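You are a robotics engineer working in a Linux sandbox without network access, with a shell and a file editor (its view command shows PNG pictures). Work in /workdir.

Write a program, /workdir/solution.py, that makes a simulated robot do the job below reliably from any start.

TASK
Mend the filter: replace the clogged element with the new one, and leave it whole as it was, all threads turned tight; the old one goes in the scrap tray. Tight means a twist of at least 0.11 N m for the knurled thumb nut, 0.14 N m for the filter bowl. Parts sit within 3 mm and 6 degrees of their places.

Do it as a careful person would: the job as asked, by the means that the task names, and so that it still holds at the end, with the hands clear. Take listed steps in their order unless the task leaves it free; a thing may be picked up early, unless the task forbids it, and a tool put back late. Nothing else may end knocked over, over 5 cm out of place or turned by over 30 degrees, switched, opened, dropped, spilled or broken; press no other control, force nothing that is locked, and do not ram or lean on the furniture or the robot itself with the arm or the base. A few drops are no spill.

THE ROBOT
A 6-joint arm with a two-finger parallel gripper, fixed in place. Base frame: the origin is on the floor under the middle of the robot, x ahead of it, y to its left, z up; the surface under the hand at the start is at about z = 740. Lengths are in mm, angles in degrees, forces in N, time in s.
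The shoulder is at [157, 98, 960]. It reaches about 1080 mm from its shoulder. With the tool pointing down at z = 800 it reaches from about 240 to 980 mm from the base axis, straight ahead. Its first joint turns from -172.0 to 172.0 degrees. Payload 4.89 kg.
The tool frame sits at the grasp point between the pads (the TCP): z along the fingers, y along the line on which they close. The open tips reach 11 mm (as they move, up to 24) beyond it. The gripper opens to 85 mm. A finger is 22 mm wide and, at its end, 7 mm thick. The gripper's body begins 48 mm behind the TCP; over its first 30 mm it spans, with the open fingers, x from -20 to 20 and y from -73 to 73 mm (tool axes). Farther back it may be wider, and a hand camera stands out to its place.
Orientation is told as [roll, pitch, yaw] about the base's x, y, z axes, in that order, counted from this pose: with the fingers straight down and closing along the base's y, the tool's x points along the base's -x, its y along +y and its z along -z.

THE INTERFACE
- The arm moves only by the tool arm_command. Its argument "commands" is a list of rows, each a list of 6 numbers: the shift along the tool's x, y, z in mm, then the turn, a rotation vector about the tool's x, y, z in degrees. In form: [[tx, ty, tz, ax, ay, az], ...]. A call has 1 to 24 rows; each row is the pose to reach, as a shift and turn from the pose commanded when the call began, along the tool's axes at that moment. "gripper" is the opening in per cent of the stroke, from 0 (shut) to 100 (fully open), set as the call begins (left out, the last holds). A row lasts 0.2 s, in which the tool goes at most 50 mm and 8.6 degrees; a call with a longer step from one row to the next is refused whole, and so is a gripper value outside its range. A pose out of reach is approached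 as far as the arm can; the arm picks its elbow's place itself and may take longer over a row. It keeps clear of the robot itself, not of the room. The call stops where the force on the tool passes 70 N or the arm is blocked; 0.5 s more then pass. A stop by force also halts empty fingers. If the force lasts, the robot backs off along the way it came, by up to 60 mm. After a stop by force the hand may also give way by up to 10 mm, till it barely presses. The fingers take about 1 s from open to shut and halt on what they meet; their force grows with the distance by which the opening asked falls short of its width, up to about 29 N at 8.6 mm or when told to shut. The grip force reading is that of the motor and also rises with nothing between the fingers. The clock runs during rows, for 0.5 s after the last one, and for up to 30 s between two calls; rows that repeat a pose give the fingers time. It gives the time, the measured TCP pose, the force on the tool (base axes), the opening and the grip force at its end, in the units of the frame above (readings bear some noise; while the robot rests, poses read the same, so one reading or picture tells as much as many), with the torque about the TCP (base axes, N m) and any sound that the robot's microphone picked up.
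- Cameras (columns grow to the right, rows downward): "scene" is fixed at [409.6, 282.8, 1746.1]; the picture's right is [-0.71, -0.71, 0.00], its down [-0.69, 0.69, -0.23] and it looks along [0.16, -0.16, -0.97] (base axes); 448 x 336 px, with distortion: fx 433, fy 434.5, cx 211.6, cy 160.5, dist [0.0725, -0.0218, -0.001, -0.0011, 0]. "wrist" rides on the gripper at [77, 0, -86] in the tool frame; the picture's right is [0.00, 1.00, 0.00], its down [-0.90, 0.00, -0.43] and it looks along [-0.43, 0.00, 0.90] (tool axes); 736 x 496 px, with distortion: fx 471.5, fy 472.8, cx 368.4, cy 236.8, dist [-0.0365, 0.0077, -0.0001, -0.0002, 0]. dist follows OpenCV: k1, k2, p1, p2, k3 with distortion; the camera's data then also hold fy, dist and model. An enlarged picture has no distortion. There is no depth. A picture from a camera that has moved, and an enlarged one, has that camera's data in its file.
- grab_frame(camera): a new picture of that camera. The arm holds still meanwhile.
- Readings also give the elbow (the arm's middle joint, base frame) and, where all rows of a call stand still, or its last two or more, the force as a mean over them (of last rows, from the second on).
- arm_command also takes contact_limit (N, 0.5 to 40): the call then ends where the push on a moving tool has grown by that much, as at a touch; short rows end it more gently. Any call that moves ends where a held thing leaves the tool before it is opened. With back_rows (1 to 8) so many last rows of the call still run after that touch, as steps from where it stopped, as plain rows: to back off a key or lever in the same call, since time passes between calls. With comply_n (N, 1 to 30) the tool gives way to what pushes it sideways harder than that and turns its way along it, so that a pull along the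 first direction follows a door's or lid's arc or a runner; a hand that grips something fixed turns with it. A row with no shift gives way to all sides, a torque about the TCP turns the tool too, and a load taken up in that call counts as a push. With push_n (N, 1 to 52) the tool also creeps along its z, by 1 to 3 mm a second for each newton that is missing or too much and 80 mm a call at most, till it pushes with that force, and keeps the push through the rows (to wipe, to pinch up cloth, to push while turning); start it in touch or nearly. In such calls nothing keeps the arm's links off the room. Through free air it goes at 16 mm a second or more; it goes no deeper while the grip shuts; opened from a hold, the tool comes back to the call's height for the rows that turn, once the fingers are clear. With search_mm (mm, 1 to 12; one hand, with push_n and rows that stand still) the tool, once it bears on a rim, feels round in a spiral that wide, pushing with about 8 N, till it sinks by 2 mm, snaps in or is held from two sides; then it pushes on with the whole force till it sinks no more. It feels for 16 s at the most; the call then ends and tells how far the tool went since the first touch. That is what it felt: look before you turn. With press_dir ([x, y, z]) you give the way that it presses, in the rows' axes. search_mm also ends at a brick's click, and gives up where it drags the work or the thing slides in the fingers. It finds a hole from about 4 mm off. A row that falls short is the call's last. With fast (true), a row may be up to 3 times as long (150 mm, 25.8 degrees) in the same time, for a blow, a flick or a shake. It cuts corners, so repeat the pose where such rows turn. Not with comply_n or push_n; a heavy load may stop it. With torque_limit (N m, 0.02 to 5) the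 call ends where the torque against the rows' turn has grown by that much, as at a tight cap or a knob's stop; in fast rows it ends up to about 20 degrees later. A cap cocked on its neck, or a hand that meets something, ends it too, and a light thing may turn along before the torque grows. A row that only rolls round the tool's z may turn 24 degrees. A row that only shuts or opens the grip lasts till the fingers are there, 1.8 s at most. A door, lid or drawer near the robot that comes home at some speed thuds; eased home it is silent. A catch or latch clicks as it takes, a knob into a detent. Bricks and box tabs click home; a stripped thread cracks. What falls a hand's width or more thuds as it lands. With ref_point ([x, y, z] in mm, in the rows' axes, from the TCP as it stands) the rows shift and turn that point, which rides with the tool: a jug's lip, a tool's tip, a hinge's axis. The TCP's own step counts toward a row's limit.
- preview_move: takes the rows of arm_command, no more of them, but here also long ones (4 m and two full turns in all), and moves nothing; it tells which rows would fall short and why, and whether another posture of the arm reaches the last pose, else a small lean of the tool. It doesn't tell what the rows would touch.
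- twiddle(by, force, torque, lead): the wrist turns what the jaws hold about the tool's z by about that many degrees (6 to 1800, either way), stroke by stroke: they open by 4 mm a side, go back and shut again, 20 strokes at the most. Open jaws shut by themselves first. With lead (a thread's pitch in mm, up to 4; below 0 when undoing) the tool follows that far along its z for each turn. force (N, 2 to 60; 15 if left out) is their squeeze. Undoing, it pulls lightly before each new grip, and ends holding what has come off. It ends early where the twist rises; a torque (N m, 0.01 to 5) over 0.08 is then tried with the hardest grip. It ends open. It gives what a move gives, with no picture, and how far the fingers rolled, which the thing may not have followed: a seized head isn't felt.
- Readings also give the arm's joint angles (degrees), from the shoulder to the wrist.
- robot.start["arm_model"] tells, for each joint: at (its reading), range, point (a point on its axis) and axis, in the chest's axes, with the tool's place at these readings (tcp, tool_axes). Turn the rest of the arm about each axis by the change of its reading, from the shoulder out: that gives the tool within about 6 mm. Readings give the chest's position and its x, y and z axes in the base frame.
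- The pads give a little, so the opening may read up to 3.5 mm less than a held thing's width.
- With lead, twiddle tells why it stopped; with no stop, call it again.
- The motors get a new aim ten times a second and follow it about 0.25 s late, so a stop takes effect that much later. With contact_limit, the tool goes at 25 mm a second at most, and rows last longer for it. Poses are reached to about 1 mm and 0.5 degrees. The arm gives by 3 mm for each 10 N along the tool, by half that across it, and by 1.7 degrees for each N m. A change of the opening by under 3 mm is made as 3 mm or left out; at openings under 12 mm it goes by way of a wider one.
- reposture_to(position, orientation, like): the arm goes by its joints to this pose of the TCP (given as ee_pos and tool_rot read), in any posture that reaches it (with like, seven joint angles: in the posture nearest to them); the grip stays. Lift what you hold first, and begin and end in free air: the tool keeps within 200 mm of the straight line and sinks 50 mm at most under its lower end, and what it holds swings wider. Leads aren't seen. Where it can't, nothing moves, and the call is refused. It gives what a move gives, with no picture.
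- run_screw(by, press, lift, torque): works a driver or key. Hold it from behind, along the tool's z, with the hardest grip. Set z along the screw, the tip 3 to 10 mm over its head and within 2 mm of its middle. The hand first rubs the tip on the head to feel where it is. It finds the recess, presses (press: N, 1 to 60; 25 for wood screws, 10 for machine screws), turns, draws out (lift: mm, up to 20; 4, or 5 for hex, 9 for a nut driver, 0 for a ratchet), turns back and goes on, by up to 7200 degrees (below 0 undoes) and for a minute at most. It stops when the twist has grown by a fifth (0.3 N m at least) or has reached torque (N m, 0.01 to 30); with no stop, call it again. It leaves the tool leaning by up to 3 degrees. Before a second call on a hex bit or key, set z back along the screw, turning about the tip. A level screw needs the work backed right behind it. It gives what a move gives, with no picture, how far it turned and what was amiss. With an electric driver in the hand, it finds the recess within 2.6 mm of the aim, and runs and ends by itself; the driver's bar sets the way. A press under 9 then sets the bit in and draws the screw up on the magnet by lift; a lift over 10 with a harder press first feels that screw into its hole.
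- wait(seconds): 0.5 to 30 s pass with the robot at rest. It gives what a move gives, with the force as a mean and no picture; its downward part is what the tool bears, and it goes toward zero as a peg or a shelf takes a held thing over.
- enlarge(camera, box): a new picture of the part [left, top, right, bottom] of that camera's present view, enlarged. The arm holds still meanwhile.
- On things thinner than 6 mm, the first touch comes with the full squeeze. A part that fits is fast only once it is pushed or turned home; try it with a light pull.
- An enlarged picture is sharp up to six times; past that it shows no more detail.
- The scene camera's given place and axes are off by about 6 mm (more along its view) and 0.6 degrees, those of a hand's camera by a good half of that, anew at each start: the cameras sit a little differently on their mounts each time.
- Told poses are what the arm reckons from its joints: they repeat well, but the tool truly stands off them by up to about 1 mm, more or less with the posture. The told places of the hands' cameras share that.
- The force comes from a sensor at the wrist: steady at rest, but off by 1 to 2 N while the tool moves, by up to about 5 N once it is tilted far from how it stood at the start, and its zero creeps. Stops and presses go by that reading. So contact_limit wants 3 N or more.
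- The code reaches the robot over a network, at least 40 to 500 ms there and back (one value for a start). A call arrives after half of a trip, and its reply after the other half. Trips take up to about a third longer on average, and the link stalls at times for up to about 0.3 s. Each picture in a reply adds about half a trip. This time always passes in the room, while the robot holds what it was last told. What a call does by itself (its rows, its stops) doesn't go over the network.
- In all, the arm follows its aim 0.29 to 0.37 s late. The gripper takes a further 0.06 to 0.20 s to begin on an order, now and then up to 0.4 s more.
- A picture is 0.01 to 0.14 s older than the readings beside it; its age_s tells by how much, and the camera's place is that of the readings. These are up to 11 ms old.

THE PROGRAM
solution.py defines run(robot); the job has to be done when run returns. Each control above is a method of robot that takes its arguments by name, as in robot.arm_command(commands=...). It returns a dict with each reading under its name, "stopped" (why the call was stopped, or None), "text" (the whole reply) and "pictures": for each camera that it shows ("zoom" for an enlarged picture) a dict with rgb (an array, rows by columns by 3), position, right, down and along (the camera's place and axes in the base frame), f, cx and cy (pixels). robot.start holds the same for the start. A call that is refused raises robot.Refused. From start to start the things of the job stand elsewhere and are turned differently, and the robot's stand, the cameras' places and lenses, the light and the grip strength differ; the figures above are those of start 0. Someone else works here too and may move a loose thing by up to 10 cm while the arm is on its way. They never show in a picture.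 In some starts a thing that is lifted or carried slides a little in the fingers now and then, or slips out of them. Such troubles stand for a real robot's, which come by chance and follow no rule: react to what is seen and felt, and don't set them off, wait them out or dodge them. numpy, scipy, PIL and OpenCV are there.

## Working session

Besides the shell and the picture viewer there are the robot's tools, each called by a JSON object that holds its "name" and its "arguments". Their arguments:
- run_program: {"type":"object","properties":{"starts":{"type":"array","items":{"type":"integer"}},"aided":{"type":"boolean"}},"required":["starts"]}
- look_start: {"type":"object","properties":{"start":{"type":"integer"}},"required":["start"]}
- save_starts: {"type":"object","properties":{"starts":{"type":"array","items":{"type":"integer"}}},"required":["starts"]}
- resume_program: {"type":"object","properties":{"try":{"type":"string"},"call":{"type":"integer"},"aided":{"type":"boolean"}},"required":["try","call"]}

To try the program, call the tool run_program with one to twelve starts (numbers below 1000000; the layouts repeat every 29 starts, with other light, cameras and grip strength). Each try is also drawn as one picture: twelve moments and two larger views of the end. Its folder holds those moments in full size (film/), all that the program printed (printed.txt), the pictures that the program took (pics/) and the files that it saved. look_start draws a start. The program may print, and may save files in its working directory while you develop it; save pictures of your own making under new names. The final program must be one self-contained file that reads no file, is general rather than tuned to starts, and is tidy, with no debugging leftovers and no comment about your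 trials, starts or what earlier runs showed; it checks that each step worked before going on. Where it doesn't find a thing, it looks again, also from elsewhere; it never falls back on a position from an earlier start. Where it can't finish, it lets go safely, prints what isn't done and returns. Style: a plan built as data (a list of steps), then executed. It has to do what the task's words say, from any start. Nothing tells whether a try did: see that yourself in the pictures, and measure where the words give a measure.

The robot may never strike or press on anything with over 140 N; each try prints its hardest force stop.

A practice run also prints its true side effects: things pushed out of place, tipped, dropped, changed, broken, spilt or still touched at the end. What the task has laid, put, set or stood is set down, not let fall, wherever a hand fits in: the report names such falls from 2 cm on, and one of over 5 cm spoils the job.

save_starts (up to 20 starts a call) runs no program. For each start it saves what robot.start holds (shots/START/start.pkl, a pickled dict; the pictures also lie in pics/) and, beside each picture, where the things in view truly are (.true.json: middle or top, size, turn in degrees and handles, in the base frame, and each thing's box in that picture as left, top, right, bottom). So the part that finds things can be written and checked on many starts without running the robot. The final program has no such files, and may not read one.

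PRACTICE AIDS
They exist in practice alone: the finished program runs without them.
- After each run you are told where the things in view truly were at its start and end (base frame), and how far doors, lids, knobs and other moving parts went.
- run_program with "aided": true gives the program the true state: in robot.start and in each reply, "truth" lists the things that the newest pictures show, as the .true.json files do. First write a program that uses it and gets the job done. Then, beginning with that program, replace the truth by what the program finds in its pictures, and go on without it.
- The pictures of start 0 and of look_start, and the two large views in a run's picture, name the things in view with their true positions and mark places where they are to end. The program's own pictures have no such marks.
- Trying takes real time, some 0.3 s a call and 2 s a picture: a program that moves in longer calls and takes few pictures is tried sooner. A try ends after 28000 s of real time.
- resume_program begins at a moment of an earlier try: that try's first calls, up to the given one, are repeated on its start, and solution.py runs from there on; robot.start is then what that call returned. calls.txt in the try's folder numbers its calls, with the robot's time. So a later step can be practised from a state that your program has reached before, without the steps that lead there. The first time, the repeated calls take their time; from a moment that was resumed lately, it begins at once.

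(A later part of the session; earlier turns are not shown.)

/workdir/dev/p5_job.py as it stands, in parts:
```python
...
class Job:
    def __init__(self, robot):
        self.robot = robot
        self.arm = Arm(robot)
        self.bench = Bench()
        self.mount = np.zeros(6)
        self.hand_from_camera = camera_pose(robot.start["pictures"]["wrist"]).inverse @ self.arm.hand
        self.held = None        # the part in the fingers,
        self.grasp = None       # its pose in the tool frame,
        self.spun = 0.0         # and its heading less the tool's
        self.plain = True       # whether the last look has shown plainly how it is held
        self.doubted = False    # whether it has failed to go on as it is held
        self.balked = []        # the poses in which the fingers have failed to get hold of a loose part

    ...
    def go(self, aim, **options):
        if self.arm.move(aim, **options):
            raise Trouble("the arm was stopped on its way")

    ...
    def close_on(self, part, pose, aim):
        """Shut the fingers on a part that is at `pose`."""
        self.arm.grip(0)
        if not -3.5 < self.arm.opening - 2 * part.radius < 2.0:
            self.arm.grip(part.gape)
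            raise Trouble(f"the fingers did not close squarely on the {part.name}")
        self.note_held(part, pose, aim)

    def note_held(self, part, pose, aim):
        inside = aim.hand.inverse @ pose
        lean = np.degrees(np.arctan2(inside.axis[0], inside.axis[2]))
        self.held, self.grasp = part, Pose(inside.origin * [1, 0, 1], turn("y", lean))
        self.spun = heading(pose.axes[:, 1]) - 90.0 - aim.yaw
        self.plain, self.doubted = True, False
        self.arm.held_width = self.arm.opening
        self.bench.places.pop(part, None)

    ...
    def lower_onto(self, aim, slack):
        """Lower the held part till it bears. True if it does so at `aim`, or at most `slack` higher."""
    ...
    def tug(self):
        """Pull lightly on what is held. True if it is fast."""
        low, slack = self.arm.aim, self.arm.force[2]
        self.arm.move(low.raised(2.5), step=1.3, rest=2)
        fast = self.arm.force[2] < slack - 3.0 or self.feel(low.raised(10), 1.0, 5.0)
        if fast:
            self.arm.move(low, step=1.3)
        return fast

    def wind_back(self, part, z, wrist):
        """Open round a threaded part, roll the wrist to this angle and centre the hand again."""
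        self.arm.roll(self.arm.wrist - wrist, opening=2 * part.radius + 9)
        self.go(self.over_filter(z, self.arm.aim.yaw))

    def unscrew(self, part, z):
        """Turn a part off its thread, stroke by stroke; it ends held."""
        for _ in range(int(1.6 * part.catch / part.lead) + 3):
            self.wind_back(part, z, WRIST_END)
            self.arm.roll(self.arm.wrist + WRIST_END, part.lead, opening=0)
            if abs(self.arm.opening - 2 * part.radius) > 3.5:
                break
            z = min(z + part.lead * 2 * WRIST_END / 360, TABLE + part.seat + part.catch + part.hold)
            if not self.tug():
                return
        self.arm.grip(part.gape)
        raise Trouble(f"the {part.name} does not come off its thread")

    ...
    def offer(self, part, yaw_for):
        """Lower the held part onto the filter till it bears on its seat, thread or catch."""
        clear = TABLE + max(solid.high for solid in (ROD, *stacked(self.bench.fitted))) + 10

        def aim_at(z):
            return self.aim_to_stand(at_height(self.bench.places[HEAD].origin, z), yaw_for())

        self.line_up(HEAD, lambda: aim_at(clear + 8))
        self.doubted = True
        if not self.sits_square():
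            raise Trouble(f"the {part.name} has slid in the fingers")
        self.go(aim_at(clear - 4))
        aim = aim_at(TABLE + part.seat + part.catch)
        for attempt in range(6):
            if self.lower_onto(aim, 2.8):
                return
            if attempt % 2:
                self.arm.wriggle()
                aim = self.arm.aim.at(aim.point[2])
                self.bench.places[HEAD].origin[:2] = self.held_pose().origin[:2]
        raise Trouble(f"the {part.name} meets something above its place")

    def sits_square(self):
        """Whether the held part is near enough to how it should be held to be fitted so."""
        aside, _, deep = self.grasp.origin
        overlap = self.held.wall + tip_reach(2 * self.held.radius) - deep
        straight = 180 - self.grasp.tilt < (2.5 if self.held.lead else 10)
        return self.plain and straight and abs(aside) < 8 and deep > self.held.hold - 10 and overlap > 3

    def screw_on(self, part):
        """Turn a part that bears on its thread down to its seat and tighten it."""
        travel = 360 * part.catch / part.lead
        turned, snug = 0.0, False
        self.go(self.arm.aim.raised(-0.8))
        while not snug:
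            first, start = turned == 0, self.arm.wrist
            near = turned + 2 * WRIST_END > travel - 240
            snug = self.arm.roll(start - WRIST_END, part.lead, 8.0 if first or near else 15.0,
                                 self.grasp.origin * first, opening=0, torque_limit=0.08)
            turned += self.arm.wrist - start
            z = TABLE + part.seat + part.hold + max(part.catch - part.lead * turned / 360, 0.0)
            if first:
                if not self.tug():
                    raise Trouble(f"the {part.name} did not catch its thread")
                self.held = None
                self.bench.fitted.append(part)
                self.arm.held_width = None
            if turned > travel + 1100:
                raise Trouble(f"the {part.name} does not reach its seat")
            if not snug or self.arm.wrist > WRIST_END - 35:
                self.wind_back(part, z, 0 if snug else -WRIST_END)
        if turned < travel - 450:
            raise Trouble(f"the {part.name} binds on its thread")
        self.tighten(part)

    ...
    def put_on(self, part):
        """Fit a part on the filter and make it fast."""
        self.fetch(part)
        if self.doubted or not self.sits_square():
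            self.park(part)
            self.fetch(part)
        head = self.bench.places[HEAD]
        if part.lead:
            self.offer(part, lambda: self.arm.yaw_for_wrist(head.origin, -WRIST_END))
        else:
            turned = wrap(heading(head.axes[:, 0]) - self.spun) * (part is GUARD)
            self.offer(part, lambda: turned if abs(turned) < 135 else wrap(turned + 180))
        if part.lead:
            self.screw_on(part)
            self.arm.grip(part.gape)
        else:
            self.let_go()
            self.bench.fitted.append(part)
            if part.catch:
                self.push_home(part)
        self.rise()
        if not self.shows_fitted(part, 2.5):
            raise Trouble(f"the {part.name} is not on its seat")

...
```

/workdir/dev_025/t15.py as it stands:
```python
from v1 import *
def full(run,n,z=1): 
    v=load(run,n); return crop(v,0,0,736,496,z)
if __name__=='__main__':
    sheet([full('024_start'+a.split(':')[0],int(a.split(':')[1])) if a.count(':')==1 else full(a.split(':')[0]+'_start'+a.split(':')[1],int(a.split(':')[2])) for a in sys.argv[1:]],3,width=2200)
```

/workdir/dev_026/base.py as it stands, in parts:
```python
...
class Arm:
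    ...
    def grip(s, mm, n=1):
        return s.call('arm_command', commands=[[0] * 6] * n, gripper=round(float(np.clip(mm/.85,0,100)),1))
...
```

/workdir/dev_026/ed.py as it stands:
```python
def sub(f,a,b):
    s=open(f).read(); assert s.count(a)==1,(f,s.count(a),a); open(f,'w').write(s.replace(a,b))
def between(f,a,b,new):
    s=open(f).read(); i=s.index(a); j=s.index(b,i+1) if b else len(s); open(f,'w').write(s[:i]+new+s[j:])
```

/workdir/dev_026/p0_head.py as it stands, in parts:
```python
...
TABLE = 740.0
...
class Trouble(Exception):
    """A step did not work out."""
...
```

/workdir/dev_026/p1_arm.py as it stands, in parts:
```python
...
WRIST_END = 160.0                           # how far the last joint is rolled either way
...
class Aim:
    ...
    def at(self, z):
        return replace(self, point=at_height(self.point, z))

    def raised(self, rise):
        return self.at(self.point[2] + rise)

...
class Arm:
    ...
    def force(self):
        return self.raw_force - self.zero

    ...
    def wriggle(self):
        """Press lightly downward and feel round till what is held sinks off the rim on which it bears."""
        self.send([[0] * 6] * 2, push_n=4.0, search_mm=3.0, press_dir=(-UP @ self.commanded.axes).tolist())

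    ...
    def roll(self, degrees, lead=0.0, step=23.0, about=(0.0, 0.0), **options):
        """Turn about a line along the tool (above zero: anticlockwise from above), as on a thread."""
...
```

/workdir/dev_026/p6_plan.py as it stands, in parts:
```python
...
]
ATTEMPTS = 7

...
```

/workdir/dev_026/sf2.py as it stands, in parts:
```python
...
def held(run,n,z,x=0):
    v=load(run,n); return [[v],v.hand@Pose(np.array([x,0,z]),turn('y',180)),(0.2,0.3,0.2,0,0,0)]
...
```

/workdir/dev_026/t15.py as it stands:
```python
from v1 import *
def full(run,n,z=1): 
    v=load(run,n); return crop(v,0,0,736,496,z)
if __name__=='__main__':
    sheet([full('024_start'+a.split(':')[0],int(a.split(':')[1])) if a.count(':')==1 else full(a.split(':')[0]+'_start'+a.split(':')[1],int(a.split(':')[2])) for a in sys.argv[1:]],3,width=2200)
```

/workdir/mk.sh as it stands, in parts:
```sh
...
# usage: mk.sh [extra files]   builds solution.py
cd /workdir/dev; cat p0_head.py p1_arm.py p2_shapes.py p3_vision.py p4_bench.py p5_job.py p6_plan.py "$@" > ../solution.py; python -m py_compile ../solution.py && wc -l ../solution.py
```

```bash
cd /workdir; sed -n 596,666p runs/029_start140/log.txt | sed 's/^ *//' | grep -v "PIC\|< search" | cut -c1-125; grep -n -B22 "did not catch" runs/028_start135/log.txt | sed 's/^[0-9]*- *//' | grep -v "PIC\|< search" | cut -c1-125 | head -24
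```

```text
325 t704 847.3 237.9 937.1 r -0.1 1.1 90.0 F -0.5 0.4 0.0 T -0.01 w 85.2
326 t706 865.6 267.2 916.7 r 0.0 0.0 119.9 F -0.1 -0.4 -0.6 T -0.01 w 85.2
< sight filter bowl True [811.9 262.5 764.8 tilt 90 yaw 151] 0.43
< sight new element True [731.6 425.8 751.7 tilt 0 yaw -0] 0.96
! pick_up Trouble('the filter bowl cannot be kept in sight')
> recover the filter bowl cannot be kept in sight filter bowl
328 t708 865.6 267.4 916.8 r 0.0 0.0 119.8 F -0.3 -0.6 -0.7 T -0.01 w 85.2
> shows_fitted filter bowl 14
329 t712 812.1 263.4 925.3 r -0.2 -0.3 0.1 F 0.9 -0.3 -0.3 T -0.02 w 85.2
< sight filter head True [812.1 263.1 740.0 tilt 0 yaw -106] 0.82
< shows_fitted True
331 t714 798.8 484.9 960.2 r 0.2 0.2 0.1 F -0.1 -0.8 -0.4 T -0.02 w 85.2
< sight service board True [778.0 488.2 740.0 tilt 0 yaw -95] 0.79
< sight new element True [732.1 425.5 751.7 tilt 0 yaw -0] 0.98
< sight bowl guard True [739.0 496.9 754.2 tilt 0 yaw 0] 0.96
333 t716 798.9 484.8 960.1 r 0.2 0.2 0.1 F 0.1 -0.8 -0.1 T -0.02 w 85.2
< sight service board True [778.1 488.2 740.0 tilt 0 yaw -95] 0.79
< sight new element True [732.1 425.5 751.7 tilt 0 yaw -0] 0.98
< sight bowl guard True [739.0 496.9 754.2 tilt 0 yaw 0] 0.96
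> take_off filter bowl
335 t719 812.0 263.2 925.9 r 0.1 -0.1 0.1 F -0.2 -0.5 0.0 T 0.0 w 64.0
< sight filter head True [812.1 262.9 740.0 tilt 0 yaw -106] 0.83
< sight new element True [731.7 425.6 751.7 tilt 0 yaw -0] 0.94
337 t720 811.9 262.6 908.9 r 0.1 -0.1 0.1 F 0.2 -0.5 -0.5 T -0.02 w 64.0
338 t724 812.0 262.6 852.3 r 0.1 -0.1 0.1 F -0.1 -0.6 0.0 T -0.01 w 64.0
> unscrew filter bowl 852.00
339 t727 811.8 262.4 852.3 r 0.3 -0.2 -150.9 F -1.1 -1.0 -0.9 T -0.01 w 59.2
340 t728 812.5 263.4 852.3 r 0.3 -0.2 -150.7 F -0.1 -1.0 -0.3 T -0.01 w 59.2
341 t733 812.4 263.3 849.3 r 0.1 0.1 169.5 F 0.9 -0.8 -8.7 T -0.17 w 48.8
TRUE filter head 813 264 796 yaw 104 tilt 0
TRUE baffle disc 813 264 839 yaw 104 tilt 0
TRUE knurled thumb nut 813 264 851 yaw 104 tilt 0
TRUE filter bowl 813 264 837 yaw -6 tilt 0
TRUE clogged element 813 264 815 yaw 104 tilt 0
342 t734 812.3 263.2 855.9 r 0.2 0.0 169.6 F -0.4 -0.7 -1.6 T -0.02 w 48.8
TRUE filter bowl 813 264 843 yaw -6 tilt 0
343 t736 812.6 263.2 862.8 r -0.3 -0.1 169.6 F -0.1 0.1 -1.1 T -0.02 w 48.8
TRUE filter bowl 813 264 850 yaw -6 tilt 0
344 t740 812.3 263.0 882.2 r -0.3 -0.1 169.6 F 0.1 -0.2 -1.1 T -0.03 w 48.8
TRUE filter bowl 813 263 870 yaw -6 tilt 0
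HOLD filter bowl [ 0.7 -0.1 12.2] tilt 0
> set_down .
> carry <812.7 420.1 843.9 y0 p-0.0>
345 t746 812.4 372.3 884.5 r -0.1 0.2 51.6 F -0.6 -0.3 -1.3 T -0.04 w 48.8
TRUE filter bowl 811 372 872 yaw -124 tilt 0
346 t749 812.6 419.9 883.7 r -0.1 -0.2 0.0 F -0.4 -0.5 -0.3 T -0.01 w 48.8
TRUE filter bowl 811 421 871 yaw -176 tilt 0
347 t752 812.3 420.1 844.1 r -0.1 -0.1 0.1 F -0.7 -1.4 -1.1 T 0.0 w 48.8
TRUE filter bowl 811 420 832 yaw -176 tilt 0
< measure_grasp filter bowl 0.55 -0.48 59.41 lean 0.02 match 0.75
349 t753 813.2 420.8 828.7 r -0.1 -0.1 0.1 F 0.0 -0.7 -0.8 T -0.01 w 48.8
TRUE filter bowl 812 421 816 yaw -176 tilt 0
350 t755 813.3 420.9 820.3 r -0.1 -0.2 0.1 F -0.4 -0.1 -1.3 T 0.0 w 48.8
TRUE filter bowl 812 421 807 yaw -176 tilt 0
351 t758 813.5 420.4 813.4 r 0.4 0.3 0.1 F -0.3 -0.1 -0.2 T 0.0 w 48.8 stopped in row 11: touch
TRUE filter bowl 812 421 801 yaw -176 tilt 0
352 t759 813.5 420.4 813.4 r 0.4 0.4 0.1 F -0.4 -0.2 -0.3 T 0.0 w 64.0
353 t762 812.8 420.5 916.7 r -0.1 0.3 0.1 F 0.0 0.3 -1.1 T -0.03 w 64.0
354 t763 812.7 420.5 916.6 r -0.1 -0.2 -0.4 F 0.3 -0.6 -0.9 T -0.02 w 64.0
< sight filter bowl True [812.3 420.8 753.7 tilt 1 yaw -170] 0.74
< sight new element True [731.7 425.7 751.7 tilt 0 yaw -0] 0.99
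< sight bowl guard True [738.5 497.0 754.2 tilt 0 yaw 0] 0.82
===== unscrew the thumb nut at call 355 cpu 88 mount [ 0.71 -3.96 -8.49  0.25 -0.03  0.08]
TRUE filter bowl 830 191 851 yaw 125 tilt 0
278 t591 829.3 190.0 862.1 r -0.1 0.0 164.2 F -0.3 -0.1 -0.7 T 0.01 w 48.9
TRUE filter bowl 829 190 843 yaw 125 tilt 0
279 t593 828.7 190.7 856.9 r 0.0 -0.1 164.1 F -1.2 0.6 -1.4 T 0.01 w 48.9 stopped in row 7: touch
TRUE new element 828 190 815 yaw -62 tilt 0
TRUE baffle disc 828 190 839 yaw -114 tilt 0
TRUE filter bowl 829 191 838 yaw 125 tilt 0
< offer None
> screw_on filter bowl
280 t594 829.3 190.2 858.9 r 0.0 -0.2 164.0 F -1.2 0.2 0.6 T 0.0 w 48.9
TRUE filter bowl 829 190 840 yaw 125 tilt 0
281 t599 829.6 190.8 857.0 r -0.3 0.0 -20.0 F -0.3 0.1 -1.1 T 0.01 w 48.9
TRUE filter bowl 828 191 838 yaw -59 tilt 0
282 t604 828.9 190.1 855.6 r 0.1 -0.2 -155.8 F -5.2 -3.0 -0.8 T 0.01 w 48.9
TRUE filter head 829 190 796 yaw -113 tilt 0
TRUE new element 829 190 815 yaw -61 tilt 0
TRUE knurled thumb nut 829 190 851 yaw -38 tilt 0
TRUE filter bowl 829 190 837 yaw 165 tilt 0
283 t605 829.9 190.2 859.8 r 0.4 -0.1 -155.8 F -1.1 -0.0 -0.9 T 0.0 w 48.9
TRUE filter bowl 830 191 841 yaw 165 tilt 0
284 t608 829.9 190.6 865.9 r 0.0 0.0 -155.8 F 0.1 -0.6 -1.5 T -0.02 w 48.9
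TRUE filter bowl 830 191 847 yaw 165 tilt 0
570:  ! screw_on Trouble('the filter bowl did not catch its thread')
571: > recover the filter bowl did not catch its thread filter bowl
```

```bash
cd /workdir/dev; ls ../runs/029_start140/snap_{099,10[0-9],58[0-9],59[0-9]}* 2>/dev/null | xargs -n1 basename | tr '\n' ' '
```

```text
snap_100_park-bowl_line_up.pkl snap_102_park-bowl_find.pkl snap_104_park-bowl_find.pkl snap_106_park-bowl_find.pkl snap_108_park-bowl_find.pkl snap_584_put_on-bowl_find.pkl snap_586_put_on-bowl_find.pkl snap_588_put_on-bowl_find.pkl snap_590_put_on-bowl_find.pkl snap_592_put_on-bowl_find.pkl snap_594_put_on-bowl_find.pkl snap_596_put_on-bowl_find.pkl snap_598_put_on-bowl_find.pkl 
```

```bash
cd /workdir/dev; cat mkres.py res.py; python t15.py 029:140:100 029:140:102 029:140:104 029:140:584 029:140:586 029:140:588; cd ..; ./lq.sh 029_start140 579 760 118 | grep -v "sight [^f]\|best_grasp" | head -70
```

```text
import sys,pickle,subprocess,numpy as np
run,call,body=sys.argv[1],int(sys.argv[2]),sys.argv[3]
def plain(x):
    if isinstance(x,dict): return {k:plain(v) for k,v in x.items()}
    if isinstance(x,(list,tuple)): return [plain(v) for v in x]
    if isinstance(x,(np.ndarray,np.generic)): return x.tolist()
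    return x
import glob
f=glob.glob(f'../runs/{run}/state_{call:03d}.pkl')
st=pickle.load(open(f[0],'rb')) if f else pickle.load(open(glob.glob(f'../runs/{run}/snap_{call:03d}*')[0],'rb'))['state']
b=open(body).read() if body.endswith('.py') else f'def rest(job,s):\n    for step in PLAN[{body}]:\n        if not carry_out(job,*step): break\n'
open('res.py','w').write(f'\nSTATE={plain(st)!r}\n{b}\ndef run(robot):\n    s=watch(robot); s.n+={call}; job=Job(s); restore(job,STATE); rest(job,s)\n')
subprocess.run(['/workdir/mk.sh','spy.py','res.py'])

STATE={'mount': [1.2707132188824701, -3.3995128919804127, -5.979766033702038, -0.011831227069346494, 0.00040792317012578854, 0.0011443776397071425], 'held': 'bowl guard', 'grasp': [[0.25938776345560655, 0.0, 64.0769236409543], [[-0.9999962218202985, -0.0, -0.0027488807046890254], [0.0, 1.0, -0.0], [0.0027488807046890254, 0.0, -0.9999962218202985]]], 'spun': -121.76377190822316, 'places': {'filter head': [[686.3138191023938, 138.71051114488972, 740.0000000006212], [[-0.5254594923728185, 0.8508186186698656, 2.3770022226833697e-09], [-0.8508186186698662, -0.525459492372819, 1.4180528484683741e-09], [2.4555241470349917e-09, -1.2772684177646448e-09, 0.999999999999998]]], 'service board': [[589.9684174964113, 421.725186346934, 739.9999999994395], [[0.04479798908559874, 0.998996066145351, -5.615784088869454e-10], [-0.9989960661453512, 0.04479798908559871, -2.3135726062815736e-11], [2.045084107855997e-12, 5.62051055313873e-10, 1.0000000000000002]]], 'scrap tray': [[548.9474167139603, -48.47401082951409, 739.9999999999961], [[-0.20237490498824715, -0.9793081220080833, -4.380369472449584e-11], [0.9793081220080835, -0.20237490498824717, -2.485722631100558e-11], [1.547811505895676e-11, -4.792779283062249e-11, 1.0000000000000007]]], 'clogged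 element': [[546.8075083384769, -48.45290775482282, 743.6111217693037], [[-0.526781573270618, 0.8499465151510638, 0.002191364792339385], [-0.84993128335967, -0.5269094861794964, 0.000585007648275539], [0.0015376989233015456, -0.0016329732330747592, 0.9999511407003031]]]}, 'fitted': ['new element', 'baffle', 'thumb nut', 'filter bowl'], 'white': [130.57373046875, 144.63156127929688, 150.8566436767578], 'leaflet': [[-0.9995196060492603, -0.030992856001527447, 816.0889402896405], [0.9998611400396, -0.016664352333993784, -1111.537237198894], [-1.0, 0.0, 806.7220366798854], [0.2503156878902138, 0.9681642713899584, -715.1148965534753], [-0.5759535324331854, -0.817482433130973, 479.7460062627871], [-0.0, -1.0, -63.19042515265943], [1.0, -0.0, -1116.4875885231597], [0.9992598255838383, 0.03846818132115325, -1126.9986816754015], [-0.8944271909999137, -0.4472135954999623, 736.8436407583771], [-0.7071067811865649, -0.7071067811865301, 586.4161807564788], [0.3732091192724384, -0.9277472464480242, -408.1576492635974], [-0.0, 1.0, -494.38400884451863], [-0.30320365727694665, 0.952925780013262, -191.01407128147815], [0.7071067811865551, -0.70710678118654, -779.7132489308179], [0.4472135954999662, -0.8944271909999119, -490.074280477171], [-0.6246950475544262, 0.7808688094430288, 168.55958628464634], [-0.5999999999999996, 0.8000000000000004, 139.73078874438988], [-0.7239500878777431, 0.6898523539583002, 288.53460213444197], [-0.7071067811865475, 0.7071067811865475, 267.5214044305176], [-0.4472135954999579, 0.8944271909999159, -37.3641531206103], [-0.5547001962252324, 0.8320502943378417, 85.62169007585379]], 'hfc': [[0.3537599999999088, 32.03831000000014, 111.22734999999989], [[-0.0015, 1.000001269438673, -0.00014533080283704843], [-0.9026, -0.0014513627953585233, -0.4304981225813142], [-0.4305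, -0.0005246634184580905, 0.9026022904515019]]], 'width': 56.4}
def rest(job,s):
    arm=job.arm; head=job.bench.places[HEAD]
    turned = wrap(heading(head.axes[:, 0]) - job.spun)+45
    job.offer(GUARD, lambda: turned)
    job.let_go(); job.bench.fitted.append(GUARD)
    job.go(job.over_filter(TABLE+130+35, arm.aim.yaw),step=12)
    arm.grip(28)
    job.feel(job.over_filter(TABLE+130+20, arm.aim.yaw),1.0)
    low=arm.aim
    for k in range(1,14):
        arm.move(low.raised(-k),rest=2)
        if arm.force[2]>33: break
    job.go(arm.aim.raised(25),step=5)
    job.shows_fitted(GUARD,2.5)
    job.take_off(GUARD)
    job.offer(GUARD, lambda: -45)
    low=arm.aim
    for k in range(1,7):
        arm.move(low.raised(-k),rest=2)
    job.let_go(); job.bench.fitted.append(GUARD)
    job.go(job.over_filter(TABLE+130+35, arm.aim.yaw),step=12)
    arm.grip(28)
    job.feel(job.over_filter(TABLE+130+20, arm.aim.yaw),1.0)
    low=arm.aim
    for k in range(1,14):
        arm.move(low.raised(-k),rest=2)
        if arm.force[2]>33: break
    job.go(arm.aim.raised(25),step=5)
    job.shows_fitted(GUARD,2.5)
    job.take_off(GUARD)

def run(robot):
    s=watch(robot); s.n+=311; job=Job(s); restore(job,STATE); rest(job,s)
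TRUE filter bowl 811 339 786 yaw -150 tilt 56
SLID filter bowl [ 29.  -27.9  98.2] tilt 56
! carry Slipped('it slipped out of the fingers')
! offer Slipped('it slipped out of the fingers')
> recover it slipped out of the fingers filter bowl
> find filter bowl [812.2 379.2 754.0 tilt 0 yaw 0]
< sight filter bowl False [745.4 282.1 776.9 tilt 86 yaw 14] 0.17
> pick_up filter bowl
< sight filter bowl True [750.9 280.8 777.3 tilt 86 yaw 14] 0.41
> drag filter bowl
! drag Trouble('the filter bowl is not where it seemed to be')
! pick_up Trouble('the filter bowl is not where it seemed to be')
> recover the filter bowl is not where it seemed to be filter bowl
> find filter bowl [750.7 280.6 778.6 tilt 86 yaw 14]
< sight filter bowl False [772.6 382.4 776.8 tilt 89 yaw -73] 0.09
> pick_up filter bowl
< sight filter bowl True [777.2 382.1 776.9 tilt 90 yaw -72] 0.46
< sight filter bowl True [772.2 374.9 779.4 tilt 91 yaw -71] 0.18
643 t1427 779.5 354.4 822.9 r -0.2 0.0 -71.2 F -0.2 0.2 -0.2 T 0.02 w 63.2 stopped in row 7: touch
! pick_up Trouble('the hand met something on its way to the filter bowl')
> recover the hand met something on its way to the filter bowl filter bowl
TRUE filter bowl 812 339 786 yaw -151 tilt 56
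> find filter bowl [772.0 375.5 781.3 tilt 91 yaw -72]
< sight filter bowl False [773.5 382.5 776.8 tilt 90 yaw -73] 0.10
> pick_up filter bowl
< sight filter bowl True [778.7 382.9 776.8 tilt 91 yaw -73] 0.49
< sight filter bowl True [778.3 377.8 780.5 tilt 91 yaw -73] 0.29
668 t1484 784.4 358.9 816.4 r 0.3 -20.1 -73.1 F -0.2 0.2 0.5 T 0.05 w 64.4 stopped in row 10: touch
! pick_up Trouble('the hand met something on its way to the filter bowl')
> recover the hand met something on its way to the filter bowl filter bowl
> find filter bowl [778.2 378.0 780.7 tilt 91 yaw -73]
> pick_up filter bowl
< sight filter bowl True [808.7 300.2 778.8 tilt 90 yaw 89] 0.48
< sight filter bowl False [808.7 300.2 778.8 tilt 90 yaw 89] 0.17
> find filter bowl [808.7 300.2 778.8 tilt 90 yaw 89]
< sight filter bowl False [700.1 476.9 838.5 tilt 0 yaw -0] 0.06
> find filter bowl [700.1 476.9 838.5 tilt 0 yaw -0]
< sight filter bowl True [777.9 382.7 776.8 tilt 90 yaw -76] 0.45
> drag filter bowl
739 t1649 790.3 353.6 829.0 r 0.1 0.2 -0.1 F -0.5 -0.3 0.2 T -0.01 w 0.0 stopped in row 14: touch
TRUE filter bowl 820 337 785 yaw -161 tilt 60
> find filter bowl [777.4 382.7 777.7 tilt 90 yaw -76]
```

View /workdir/pics/m.png

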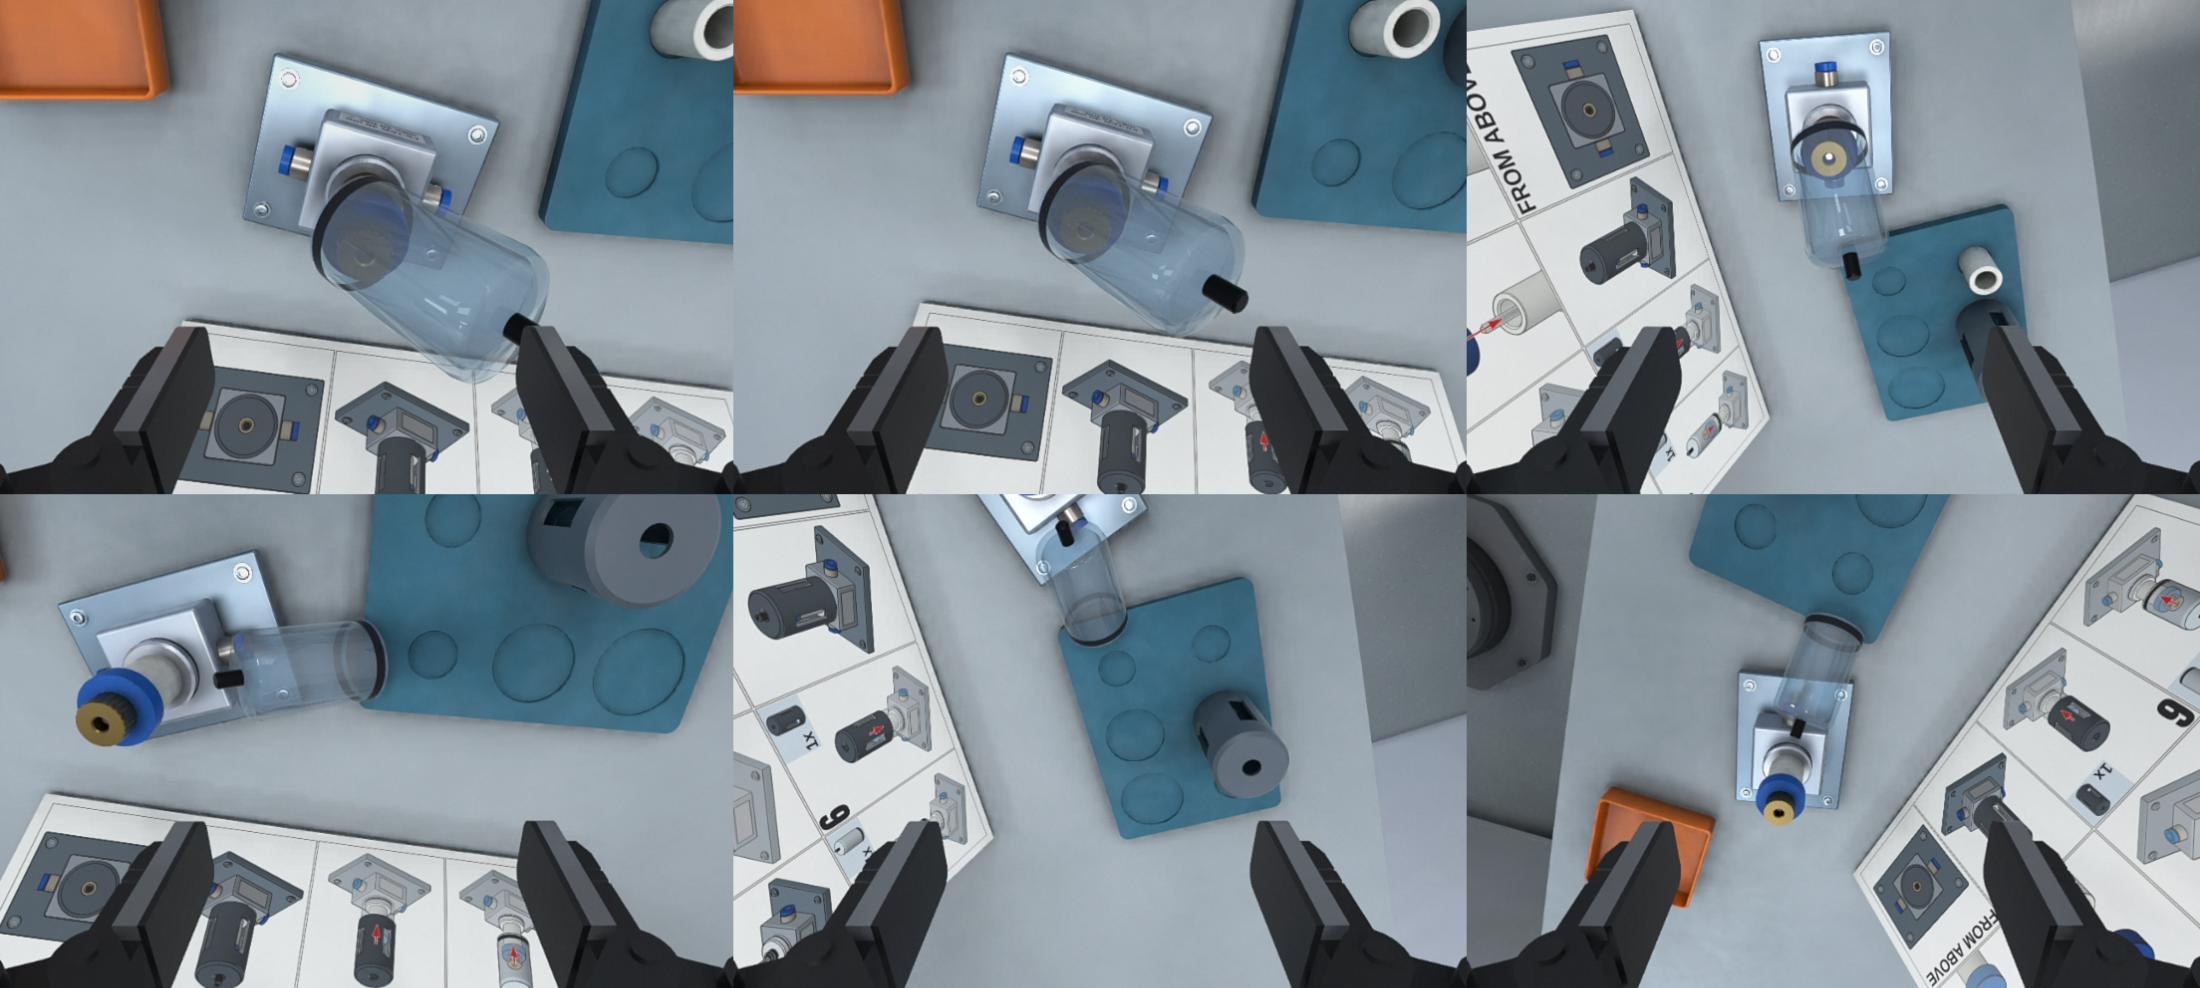

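```bash
cd /workdir; cp -r dev dev_029; cd dev; python - <<'EOF'
from ed import *
f='p5_job.py'
sub(f,'''        self.doubted = False    # whether it has failed to go on as it is held
''','''        self.offers = 0         # how often it has been offered to the filter as it is held
''')
sub(f,'self.plain, self.doubted = True, False','self.plain, self.offers = True, 0')
sub(f,'        self.doubted = True\n','        self.offers += 1\n')
sub(f,'if self.doubted or not self.sits_square():','if self.offers > 1 or not self.sits_square():')
sub(f,'''        aim = aim_at(TABLE + part.seat + part.catch)
        for attempt in range(6):
            if self.lower_onto(aim, 2.8):
                return
            if attempt % 2:
                self.arm.wriggle()
                aim = self.arm.aim.at(aim.point[2])
''','''        for attempt in range(6):
            if self.lower_onto(aim_at(TABLE + part.seat + part.catch), 2.8):
                return
            if attempt % 2:
                self.arm.wriggle()
''')
between(f,'''        """Turn a part off its thread, stroke by stroke''','''        self.arm.grip(part.gape)
        raise Trouble(f"the {part.name} does not come off''','''        """Turn a part off its thread, stroke by stroke, till a pull shows it loose; it ends held."""
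        self.arm.grip(0)
        for _ in range(int(1.6 * part.catch / part.lead) + 4):
            if abs(self.arm.opening - 2 * part.radius) > 3.5:
                break
            if not self.tug():
                return
            self.wind_back(part, z, WRIST_END)
            self.arm.roll(self.arm.wrist + WRIST_END, part.lead, opening=0)
            z = min(z + part.lead * 2 * WRIST_END / 360, TABLE + part.seat + part.catch + part.hold)
''')
sub(f,'low, slack = self.arm.aim, self.arm.force[2]','low, slack = self.arm.aim, min(self.arm.force[2], 0.0)')
sub(f,'''        self.go(self.arm.aim.raised(-0.8))
''','')
sub(f,'''            snug = self.arm.roll(start - WRIST_END, part.lead, 8.0 if first or near else 15.0,
                                 self.grasp.origin * first, opening=0, torque_limit=0.08)
''','''            starting = dict(about=self.grasp.origin, push_n=3.0) if first else {}
            snug = self.arm.roll(start - WRIST_END, part.lead, 8.0 if first or near else 15.0,
                                 opening=0, torque_limit=0.08, **starting)
''')
sub('p6_plan.py','ATTEMPTS = 7','ATTEMPTS = 9')
EOF
cd ..; ./mk.sh spy.py
```

```text
1659 ../solution.py
```

{"name": "run_program", "arguments": {"starts": [135,144,148,149], "aided": true}}

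```text
start 135: the program ran to its end; ended at 740 s after 331 calls; force stops 0; side effects: none; picture: runs/030_start135/film.png
truly, at the start (base frame, mm): filter head middle [829.0, 191.0, 796.0], turned -114.0 degrees; new element middle [787.0, 349.0, 773.0], turned -112.0 degrees; filter bowl middle [829.0, 191.0, 833.0], turned -114.0 degrees; bowl guard middle [829.0, 191.0, 828.0], turned -114.0 degrees; scrap tray top [773.0, 21.0, 744.0], turned -66.0 degrees
truly, at the end (base frame, mm): filter head middle [829.0, 191.0, 796.0], turned -114.0 degrees; new element middle [829.0, 190.0, 815.0], turned -62.0 degrees; filter bowl middle [829.0, 191.0, 833.0], turned 120.0 degrees; bowl guard middle [829.0, 191.0, 828.0], turned -114.0 degrees; clogged element middle [770.0, 19.0, 763.0], turned -114.0 degrees; scrap tray top [773.0, 21.0, 744.0], turned -66.0 degrees; scrap tray middle [773.0, 21.0, 752.0], turned -66.0 degrees
The filter is mended.

start 144: the program ran to its end; ended at 696 s after 333 calls; force stops 0; side effects: none; picture: runs/030_start144/film.png
truly, at the start (base frame, mm): filter head middle [750.0, 185.0, 796.0], turned -112.0 degrees; new element middle [784.0, 389.0, 773.0], turned 151.0 degrees; filter bowl middle [750.0, 185.0, 833.0], turned -112.0 degrees; bowl guard middle [750.0, 185.0, 828.0], turned -112.0 degrees; clogged element middle [750.0, 185.0, 815.0], turned -112.0 degrees; scrap tray top [758.0, 11.0, 744.0], turned -110.0 degrees; scrap tray middle [758.0, 11.0, 752.0], turned -110.0 degrees
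truly, at the end (base frame, mm): filter head middle [750.0, 185.0, 796.0], turned -112.0 degrees; new element middle [751.0, 185.0, 815.0], turned -179.0 degrees; filter bowl middle [750.0, 185.0, 833.0], turned 121.0 degrees; bowl guard middle [750.0, 185.0, 828.0], turned -112.0 degrees; clogged element middle [758.0, 11.0, 763.0], turned -112.0 degrees; scrap tray top [758.0, 11.0, 744.0], turned -110.0 degrees; scrap tray middle [758.0, 11.0, 752.0], turned -110.0 degrees
The filter is mended.

start 148: the program ran to its end; ended at 823 s after 378 calls; force stops 0; side effects: none; picture: runs/030_start148/film.png
truly, at the start (base frame, mm): filter head middle [880.0, 155.0, 796.0], turned -72.0 degrees; new element middle [869.0, 302.0, 754.0], turned 17.0 degrees; filter bowl middle [880.0, 155.0, 833.0], turned -72.0 degrees; bowl guard middle [880.0, 155.0, 828.0], turned -72.0 degrees; scrap tray top [744.0, -21.0, 744.0], turned -91.0 degrees
truly, at the end (base frame, mm): filter head middle [880.0, 154.0, 796.0], turned -71.0 degrees; new element middle [879.0, 154.0, 815.0], turned 32.0 degrees; filter bowl middle [880.0, 154.0, 833.0], turned 170.0 degrees; bowl guard middle [880.0, 154.0, 828.0], turned 36.0 degrees; clogged element middle [744.0, -22.0, 763.0], turned -71.0 degrees; scrap tray top [744.0, -21.0, 744.0], turned -91.0 degrees; scrap tray middle [744.0, -21.0, 752.0], turned -91.0 degrees
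pull off the guard: it slipped out of the fingers
unscrew the thumb nut: it slipped out of the fingers
The filter is mended.

start 149: the program ran to its end; ended at 745 s after 343 calls; force stops 0; side effects: none; picture: runs/030_start149/film.png
truly, at the start (base frame, mm): filter head middle [754.0, 212.0, 796.0], turned -74.0 degrees; new element middle [832.0, 442.0, 773.0], turned 162.0 degrees; filter bowl middle [754.0, 212.0, 833.0], turned -74.0 degrees; bowl guard middle [754.0, 212.0, 828.0], turned -74.0 degrees; clogged element middle [754.0, 212.0, 815.0], turned -74.0 degrees; scrap tray top [777.0, 13.0, 744.0], turned -126.0 degrees; filter service board middle [774.0, 487.0, 747.0], turned -86.0 degrees
truly, at the end (base frame, mm): filter head middle [751.0, 212.0, 796.0], turned -72.0 degrees; new element middle [752.0, 211.0, 815.0], turned -146.0 degrees; filter bowl middle [751.0, 212.0, 833.0], turned 157.0 degrees; bowl guard middle [751.0, 212.0, 828.0], turned -73.0 degrees; clogged element middle [776.0, 13.0, 763.0], turned -73.0 degrees; scrap tray top [777.0, 13.0, 744.0], turned -126.0 degrees; scrap tray middle [777.0, 13.0, 752.0], turned -126.0 degrees
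The filter is mended.
```

```bash
cd /workdir; for r in 135 144 148 149; do echo == $r; grep -B3 -A13 "> screw_on" runs/030_start$r/log.txt | sed 's/^ *//' | grep -v "PIC\|< search\|TRUE \(new\|baffle\)\|< offer" | cut -c1-112 | awk '/screw_on/{n=0} {n++; if (n<11) print}'; done; grep -n "TRUE filter head\|=====" runs/030_start149/log.txt | cut -c1-70
```

```text
== 135
TRUE knurled thumb nut 829 191 857 yaw -32 tilt 0
> screw_on thumb nut
235 t487 829.1 190.9 877.8 r 0.1 0.1 -20.0 F -2.2 1.6 2.0 T 0.05 w 22.0
236 t492 829.1 190.9 877.4 r -0.1 0.2 -156.0 F 0.7 -0.1 2.8 T 0.03 w 22.0
237 t493 829.1 190.9 877.4 r -0.1 0.2 -155.9 F 0.9 -0.2 -1.8 T -0.01 w 22.0
238 t495 829.1 190.9 877.4 r -0.1 0.2 -155.9 F -0.4 -0.3 -1.7 T 0.0 w 22.0 stopped in row 4: touch
239 t496 829.2 191.0 877.4 r 0.0 -0.1 -155.9 F -0.2 -0.2 1.8 T 0.01 w 22.0
240 t500 828.8 191.0 876.2 r 0.1 0.1 164.0 F 0.4 0.1 -1.1 T 0.02 w 30.8
241 t501 829.7 190.4 877.0 r 0.1 0.1 163.9 F -0.1 0.5 -0.8 T 0.01 w 30.8
242 t507 830.0 191.2 876.3 r -0.1 0.0 -156.0 F 1.8 2.3 -0.2 T 0.02 w 22.0
TRUE knurled thumb nut 829 191 856 yaw 48 tilt 0
> screw_on filter bowl
283 t619 829.9 190.5 854.6 r 0.0 -0.2 -15.4 F 1.4 -0.7 4.1 T 0.04 w 48.9
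TRUE filter bowl 829 191 836 yaw -54 tilt 0
284 t623 829.0 190.5 853.8 r -0.1 -0.2 -155.9 F -2.4 0.6 3.2 T 0.04 w 48.9
TRUE filter bowl 829 191 835 yaw 166 tilt 0
285 t625 829.0 190.5 853.8 r -0.1 -0.2 -156.0 F -2.1 1.2 -1.2 T -0.01 w 48.9
286 t627 829.0 190.5 853.8 r -0.1 -0.1 -155.9 F -0.9 0.3 -1.4 T 0.01 w 48.9 stopped in row 4: touch
287 t628 829.1 190.5 853.8 r -0.1 -0.2 -155.9 F -5.5 -1.0 1.7 T -0.01 w 48.9
288 t632 830.4 190.3 852.2 r 0.3 0.4 164.2 F -0.1 0.1 -0.7 T 0.01 w 58.8
289 t633 829.6 190.7 854.4 r 0.1 -0.1 164.2 F -0.6 -0.3 -1.0 T 0.0 w 58.8
== 144
238 t459 750.5 184.8 878.3 r 0.0 -0.2 164.3 F -0.8 0.1 0.0 T 0.03 w 22.0 stopped in row 9: touch
TRUE knurled thumb nut 750 185 857 yaw -31 tilt 0
> screw_on thumb nut
239 t465 750.0 185.0 877.8 r 0.0 0.0 -15.4 F -1.2 0.4 2.7 T 0.03 w 22.0
240 t469 750.7 185.0 877.5 r -0.1 0.1 -156.1 F -0.2 -0.2 0.6 T 0.03 w 22.0
241 t471 750.7 185.0 877.5 r -0.1 0.1 -156.0 F -0.1 -0.2 -4.8 T 0.01 w 22.0
242 t472 750.7 185.0 877.5 r -0.1 0.1 -156.0 F -1.3 -0.3 -0.4 T 0.01 w 22.0
243 t476 750.7 185.3 877.7 r 0.1 -0.1 164.4 F -0.4 -0.1 0.1 T 0.01 w 30.8
244 t477 750.1 184.2 877.5 r 0.1 -0.1 164.2 F -0.1 0.2 0.3 T 0.01 w 30.8
245 t483 750.2 185.0 876.7 r -0.1 -0.1 -156.2 F -0.4 0.4 2.7 T 0.03 w 22.0
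TRUE knurled thumb nut 750 185 856 yaw 48 tilt 0
246 t487 750.0 185.0 876.4 r 0.2 0.0 164.5 F -0.8 0.3 0.0 T 0.01 w 31.2
> screw_on filter bowl
287 t593 750.7 184.7 854.4 r 0.1 -0.1 -15.4 F 0.7 2.7 1.7 T 0.03 w 48.8
TRUE filter bowl 750 185 836 yaw -53 tilt 0
288 t598 750.0 184.7 853.5 r 0.1 0.0 -156.1 F -3.1 1.5 3.6 T 0.04 w 48.8
TRUE filter bowl 750 185 835 yaw 167 tilt 0
289 t599 750.0 184.7 853.5 r 0.1 0.0 -156.1 F -2.6 2.0 -3.0 T -0.01 w 48.8
290 t601 750.1 184.6 853.5 r 0.0 -0.1 -156.1 F -2.6 1.4 -0.9 T 0.03 w 48.8 stopped in row 5: touch
291 t602 750.1 184.6 853.5 r 0.0 -0.1 -156.1 F -5.0 2.0 1.7 T 0.02 w 48.8
292 t606 750.4 184.5 852.1 r 0.0 0.2 164.4 F -0.3 0.1 -0.1 T 0.01 w 58.7
293 t608 750.4 184.3 854.2 r -0.1 0.2 164.2 F -0.3 0.3 -0.4 T 0.0 w 58.7
== 148
TRUE knurled thumb nut 879 154 857 yaw 1 tilt 0
> screw_on thumb nut
279 t571 879.3 154.4 879.0 r -0.1 0.2 -22.8 F -5.3 2.8 4.3 T 0.01 w 22.0
280 t575 880.1 154.5 878.5 r 0.0 0.0 -158.3 F 0.6 5.1 2.3 T 0.03 w 22.0
TRUE knurled thumb nut 880 154 857 yaw 41 tilt 0
281 t577 880.2 154.5 878.5 r 0.0 -0.3 -158.4 F -0.4 3.4 -2.2 T 0.02 w 22.0
282 t579 880.1 154.5 878.5 r 0.1 0.0 -158.8 F 1.8 2.8 0.6 T 0.02 w 22.0 stopped in row 5: touch
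TRUE knurled thumb nut 879 154 857 yaw 41 tilt 0
283 t580 880.0 154.5 878.5 r 0.1 0.1 -158.5 F 1.0 5.6 0.7 T -0.01 w 22.0
284 t584 880.1 151.9 878.2 r 0.1 0.1 162.0 F -0.2 0.5 0.2 T 0.0 w 30.8
285 t585 880.3 152.3 877.1 r 0.1 0.1 161.9 F -0.3 1.0 0.5 T -0.01 w 30.8
> screw_on filter bowl
330 t714 880.0 153.9 854.6 r 0.3 0.1 -18.3 F -4.8 1.9 1.4 T 0.02 w 48.6
TRUE filter bowl 880 154 836 yaw -10 tilt 0
331 t718 879.5 154.1 854.0 r 0.2 0.1 -159.1 F -5.1 5.6 3.3 T 0.02 w 48.6
TRUE filter bowl 880 154 835 yaw -151 tilt 0
332 t720 879.5 154.1 854.0 r 0.2 0.0 -159.2 F -4.3 5.6 -1.4 T 0.02 w 48.6
333 t722 879.5 153.9 854.0 r 0.2 -0.1 -159.1 F -5.0 3.6 -0.3 T 0.01 w 48.6 stopped in row 5: touch
334 t723 879.5 153.7 854.1 r 0.1 0.0 -159.1 F -5.0 4.9 2.0 T 0.0 w 48.6
TRUE knurled thumb nut 880 154 852 yaw -6 tilt 0
335 t727 880.6 152.2 852.9 r -0.3 -0.1 161.5 F -0.8 0.1 0.2 T 0.01 w 58.8
== 149
TRUE knurled thumb nut 754 212 857 yaw 3 tilt 0
> screw_on thumb nut
238 t487 754.4 211.9 878.0 r 0.3 0.2 -13.3 F -0.2 3.7 2.4 T 0.0 w 22.0
239 t491 754.9 212.0 877.5 r -0.4 -0.3 -153.9 F -0.1 4.1 2.5 T 0.02 w 22.0
240 t493 754.9 212.1 877.5 r -0.2 -0.4 -154.2 F 0.9 4.3 -3.4 T 0.0 w 22.0
241 t494 754.9 211.9 877.6 r 0.0 -0.4 -154.1 F 0.0 0.9 -0.4 T -0.03 w 22.0 stopped in row 5: touch
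242 t496 754.7 212.0 877.6 r 0.2 0.0 -153.5 F -0.7 3.0 2.5 T -0.03 w 22.0
243 t500 755.0 210.7 876.5 r 0.1 0.2 166.3 F 0.1 0.5 0.0 T -0.03 w 30.8
244 t501 754.8 210.7 877.7 r 0.1 0.2 166.1 F 0.1 0.8 0.0 T -0.03 w 30.8
245 t508 755.1 211.8 876.7 r 0.0 0.1 -153.7 F 2.9 4.0 0.3 T 0.0 w 22.0
TRUE knurled thumb nut 754 212 856 yaw 84 tilt 0
> screw_on filter bowl
295 t644 752.0 211.0 855.2 r 0.3 -0.3 -17.7 F 8.5 1.7 1.8 T 0.02 w 48.8
TRUE filter head 751 212 796 yaw -72 tilt 1
TRUE knurled thumb nut 751 212 852 yaw -5 tilt 1
TRUE filter bowl 751 212 836 yaw -18 tilt 1
296 t648 750.8 211.2 853.8 r -0.1 0.4 -153.4 F 6.5 1.9 2.5 T 0.01 w 48.8
TRUE filter head 752 212 796 yaw -72 tilt 0
TRUE knurled thumb nut 752 212 851 yaw -5 tilt 0
TRUE filter bowl 752 212 835 yaw -154 tilt 0
297 t650 750.6 211.1 853.9 r 0.0 0.5 -153.5 F 6.6 1.6 -1.6 T 0.01 w 48.8
1:       TRUE filter head 754 212 796 yaw -74 tilt 0
7: ===== look over the bench at call 0 cpu 0 mount [0. 0. 0. 0. 0. 0.]
21: ===== measure the filter at call 4 cpu 3 mount [0. 0. 0. 0. 0. 0.]
35: ===== stand the new element ready at call 13 cpu 4 mount [-0.25 -2
74: ===== pull off the guard at call 33 cpu 5 mount [-0.25 -2.23 -0.78
111: ===== unscrew the bowl at call 52 cpu 6 mount [-0.25 -2.23 -0.78 
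173: ===== unscrew the thumb nut at call 89 cpu 7 mount [-0.25 -2.23 -
264: ===== lift off the baffle at call 145 cpu 10 mount [-0.25 -2.23 -
304: ===== put the clogged element in the scrap tray at call 164 cpu 1
344: ===== fit the new element at call 184 cpu 13 mount [-0.25 -2.23 -
392: ===== fit the baffle at call 203 cpu 15 mount [-0.25 -2.23 -0.78 
436: ===== screw the thumb nut tight at call 222 cpu 16 mount [-0.25 -
522: ===== screw the bowl tight at call 273 cpu 18 mount [-0.25 -2.23 
565:        TRUE filter head 752 212 796 yaw -72 tilt 0
576:        TRUE filter head 751 212 796 yaw -72 tilt 1
582:        TRUE filter head 752 212 796 yaw -72 tilt 0
591:        TRUE filter head 751 212 796 yaw -72 tilt 0
620: ===== push the guard home at call 317 cpu 20 mount [-0.25 -2.23 -
672: ===== take the hand away at call 342 cpu 21 mount [-0.25 -2.23 -0
```

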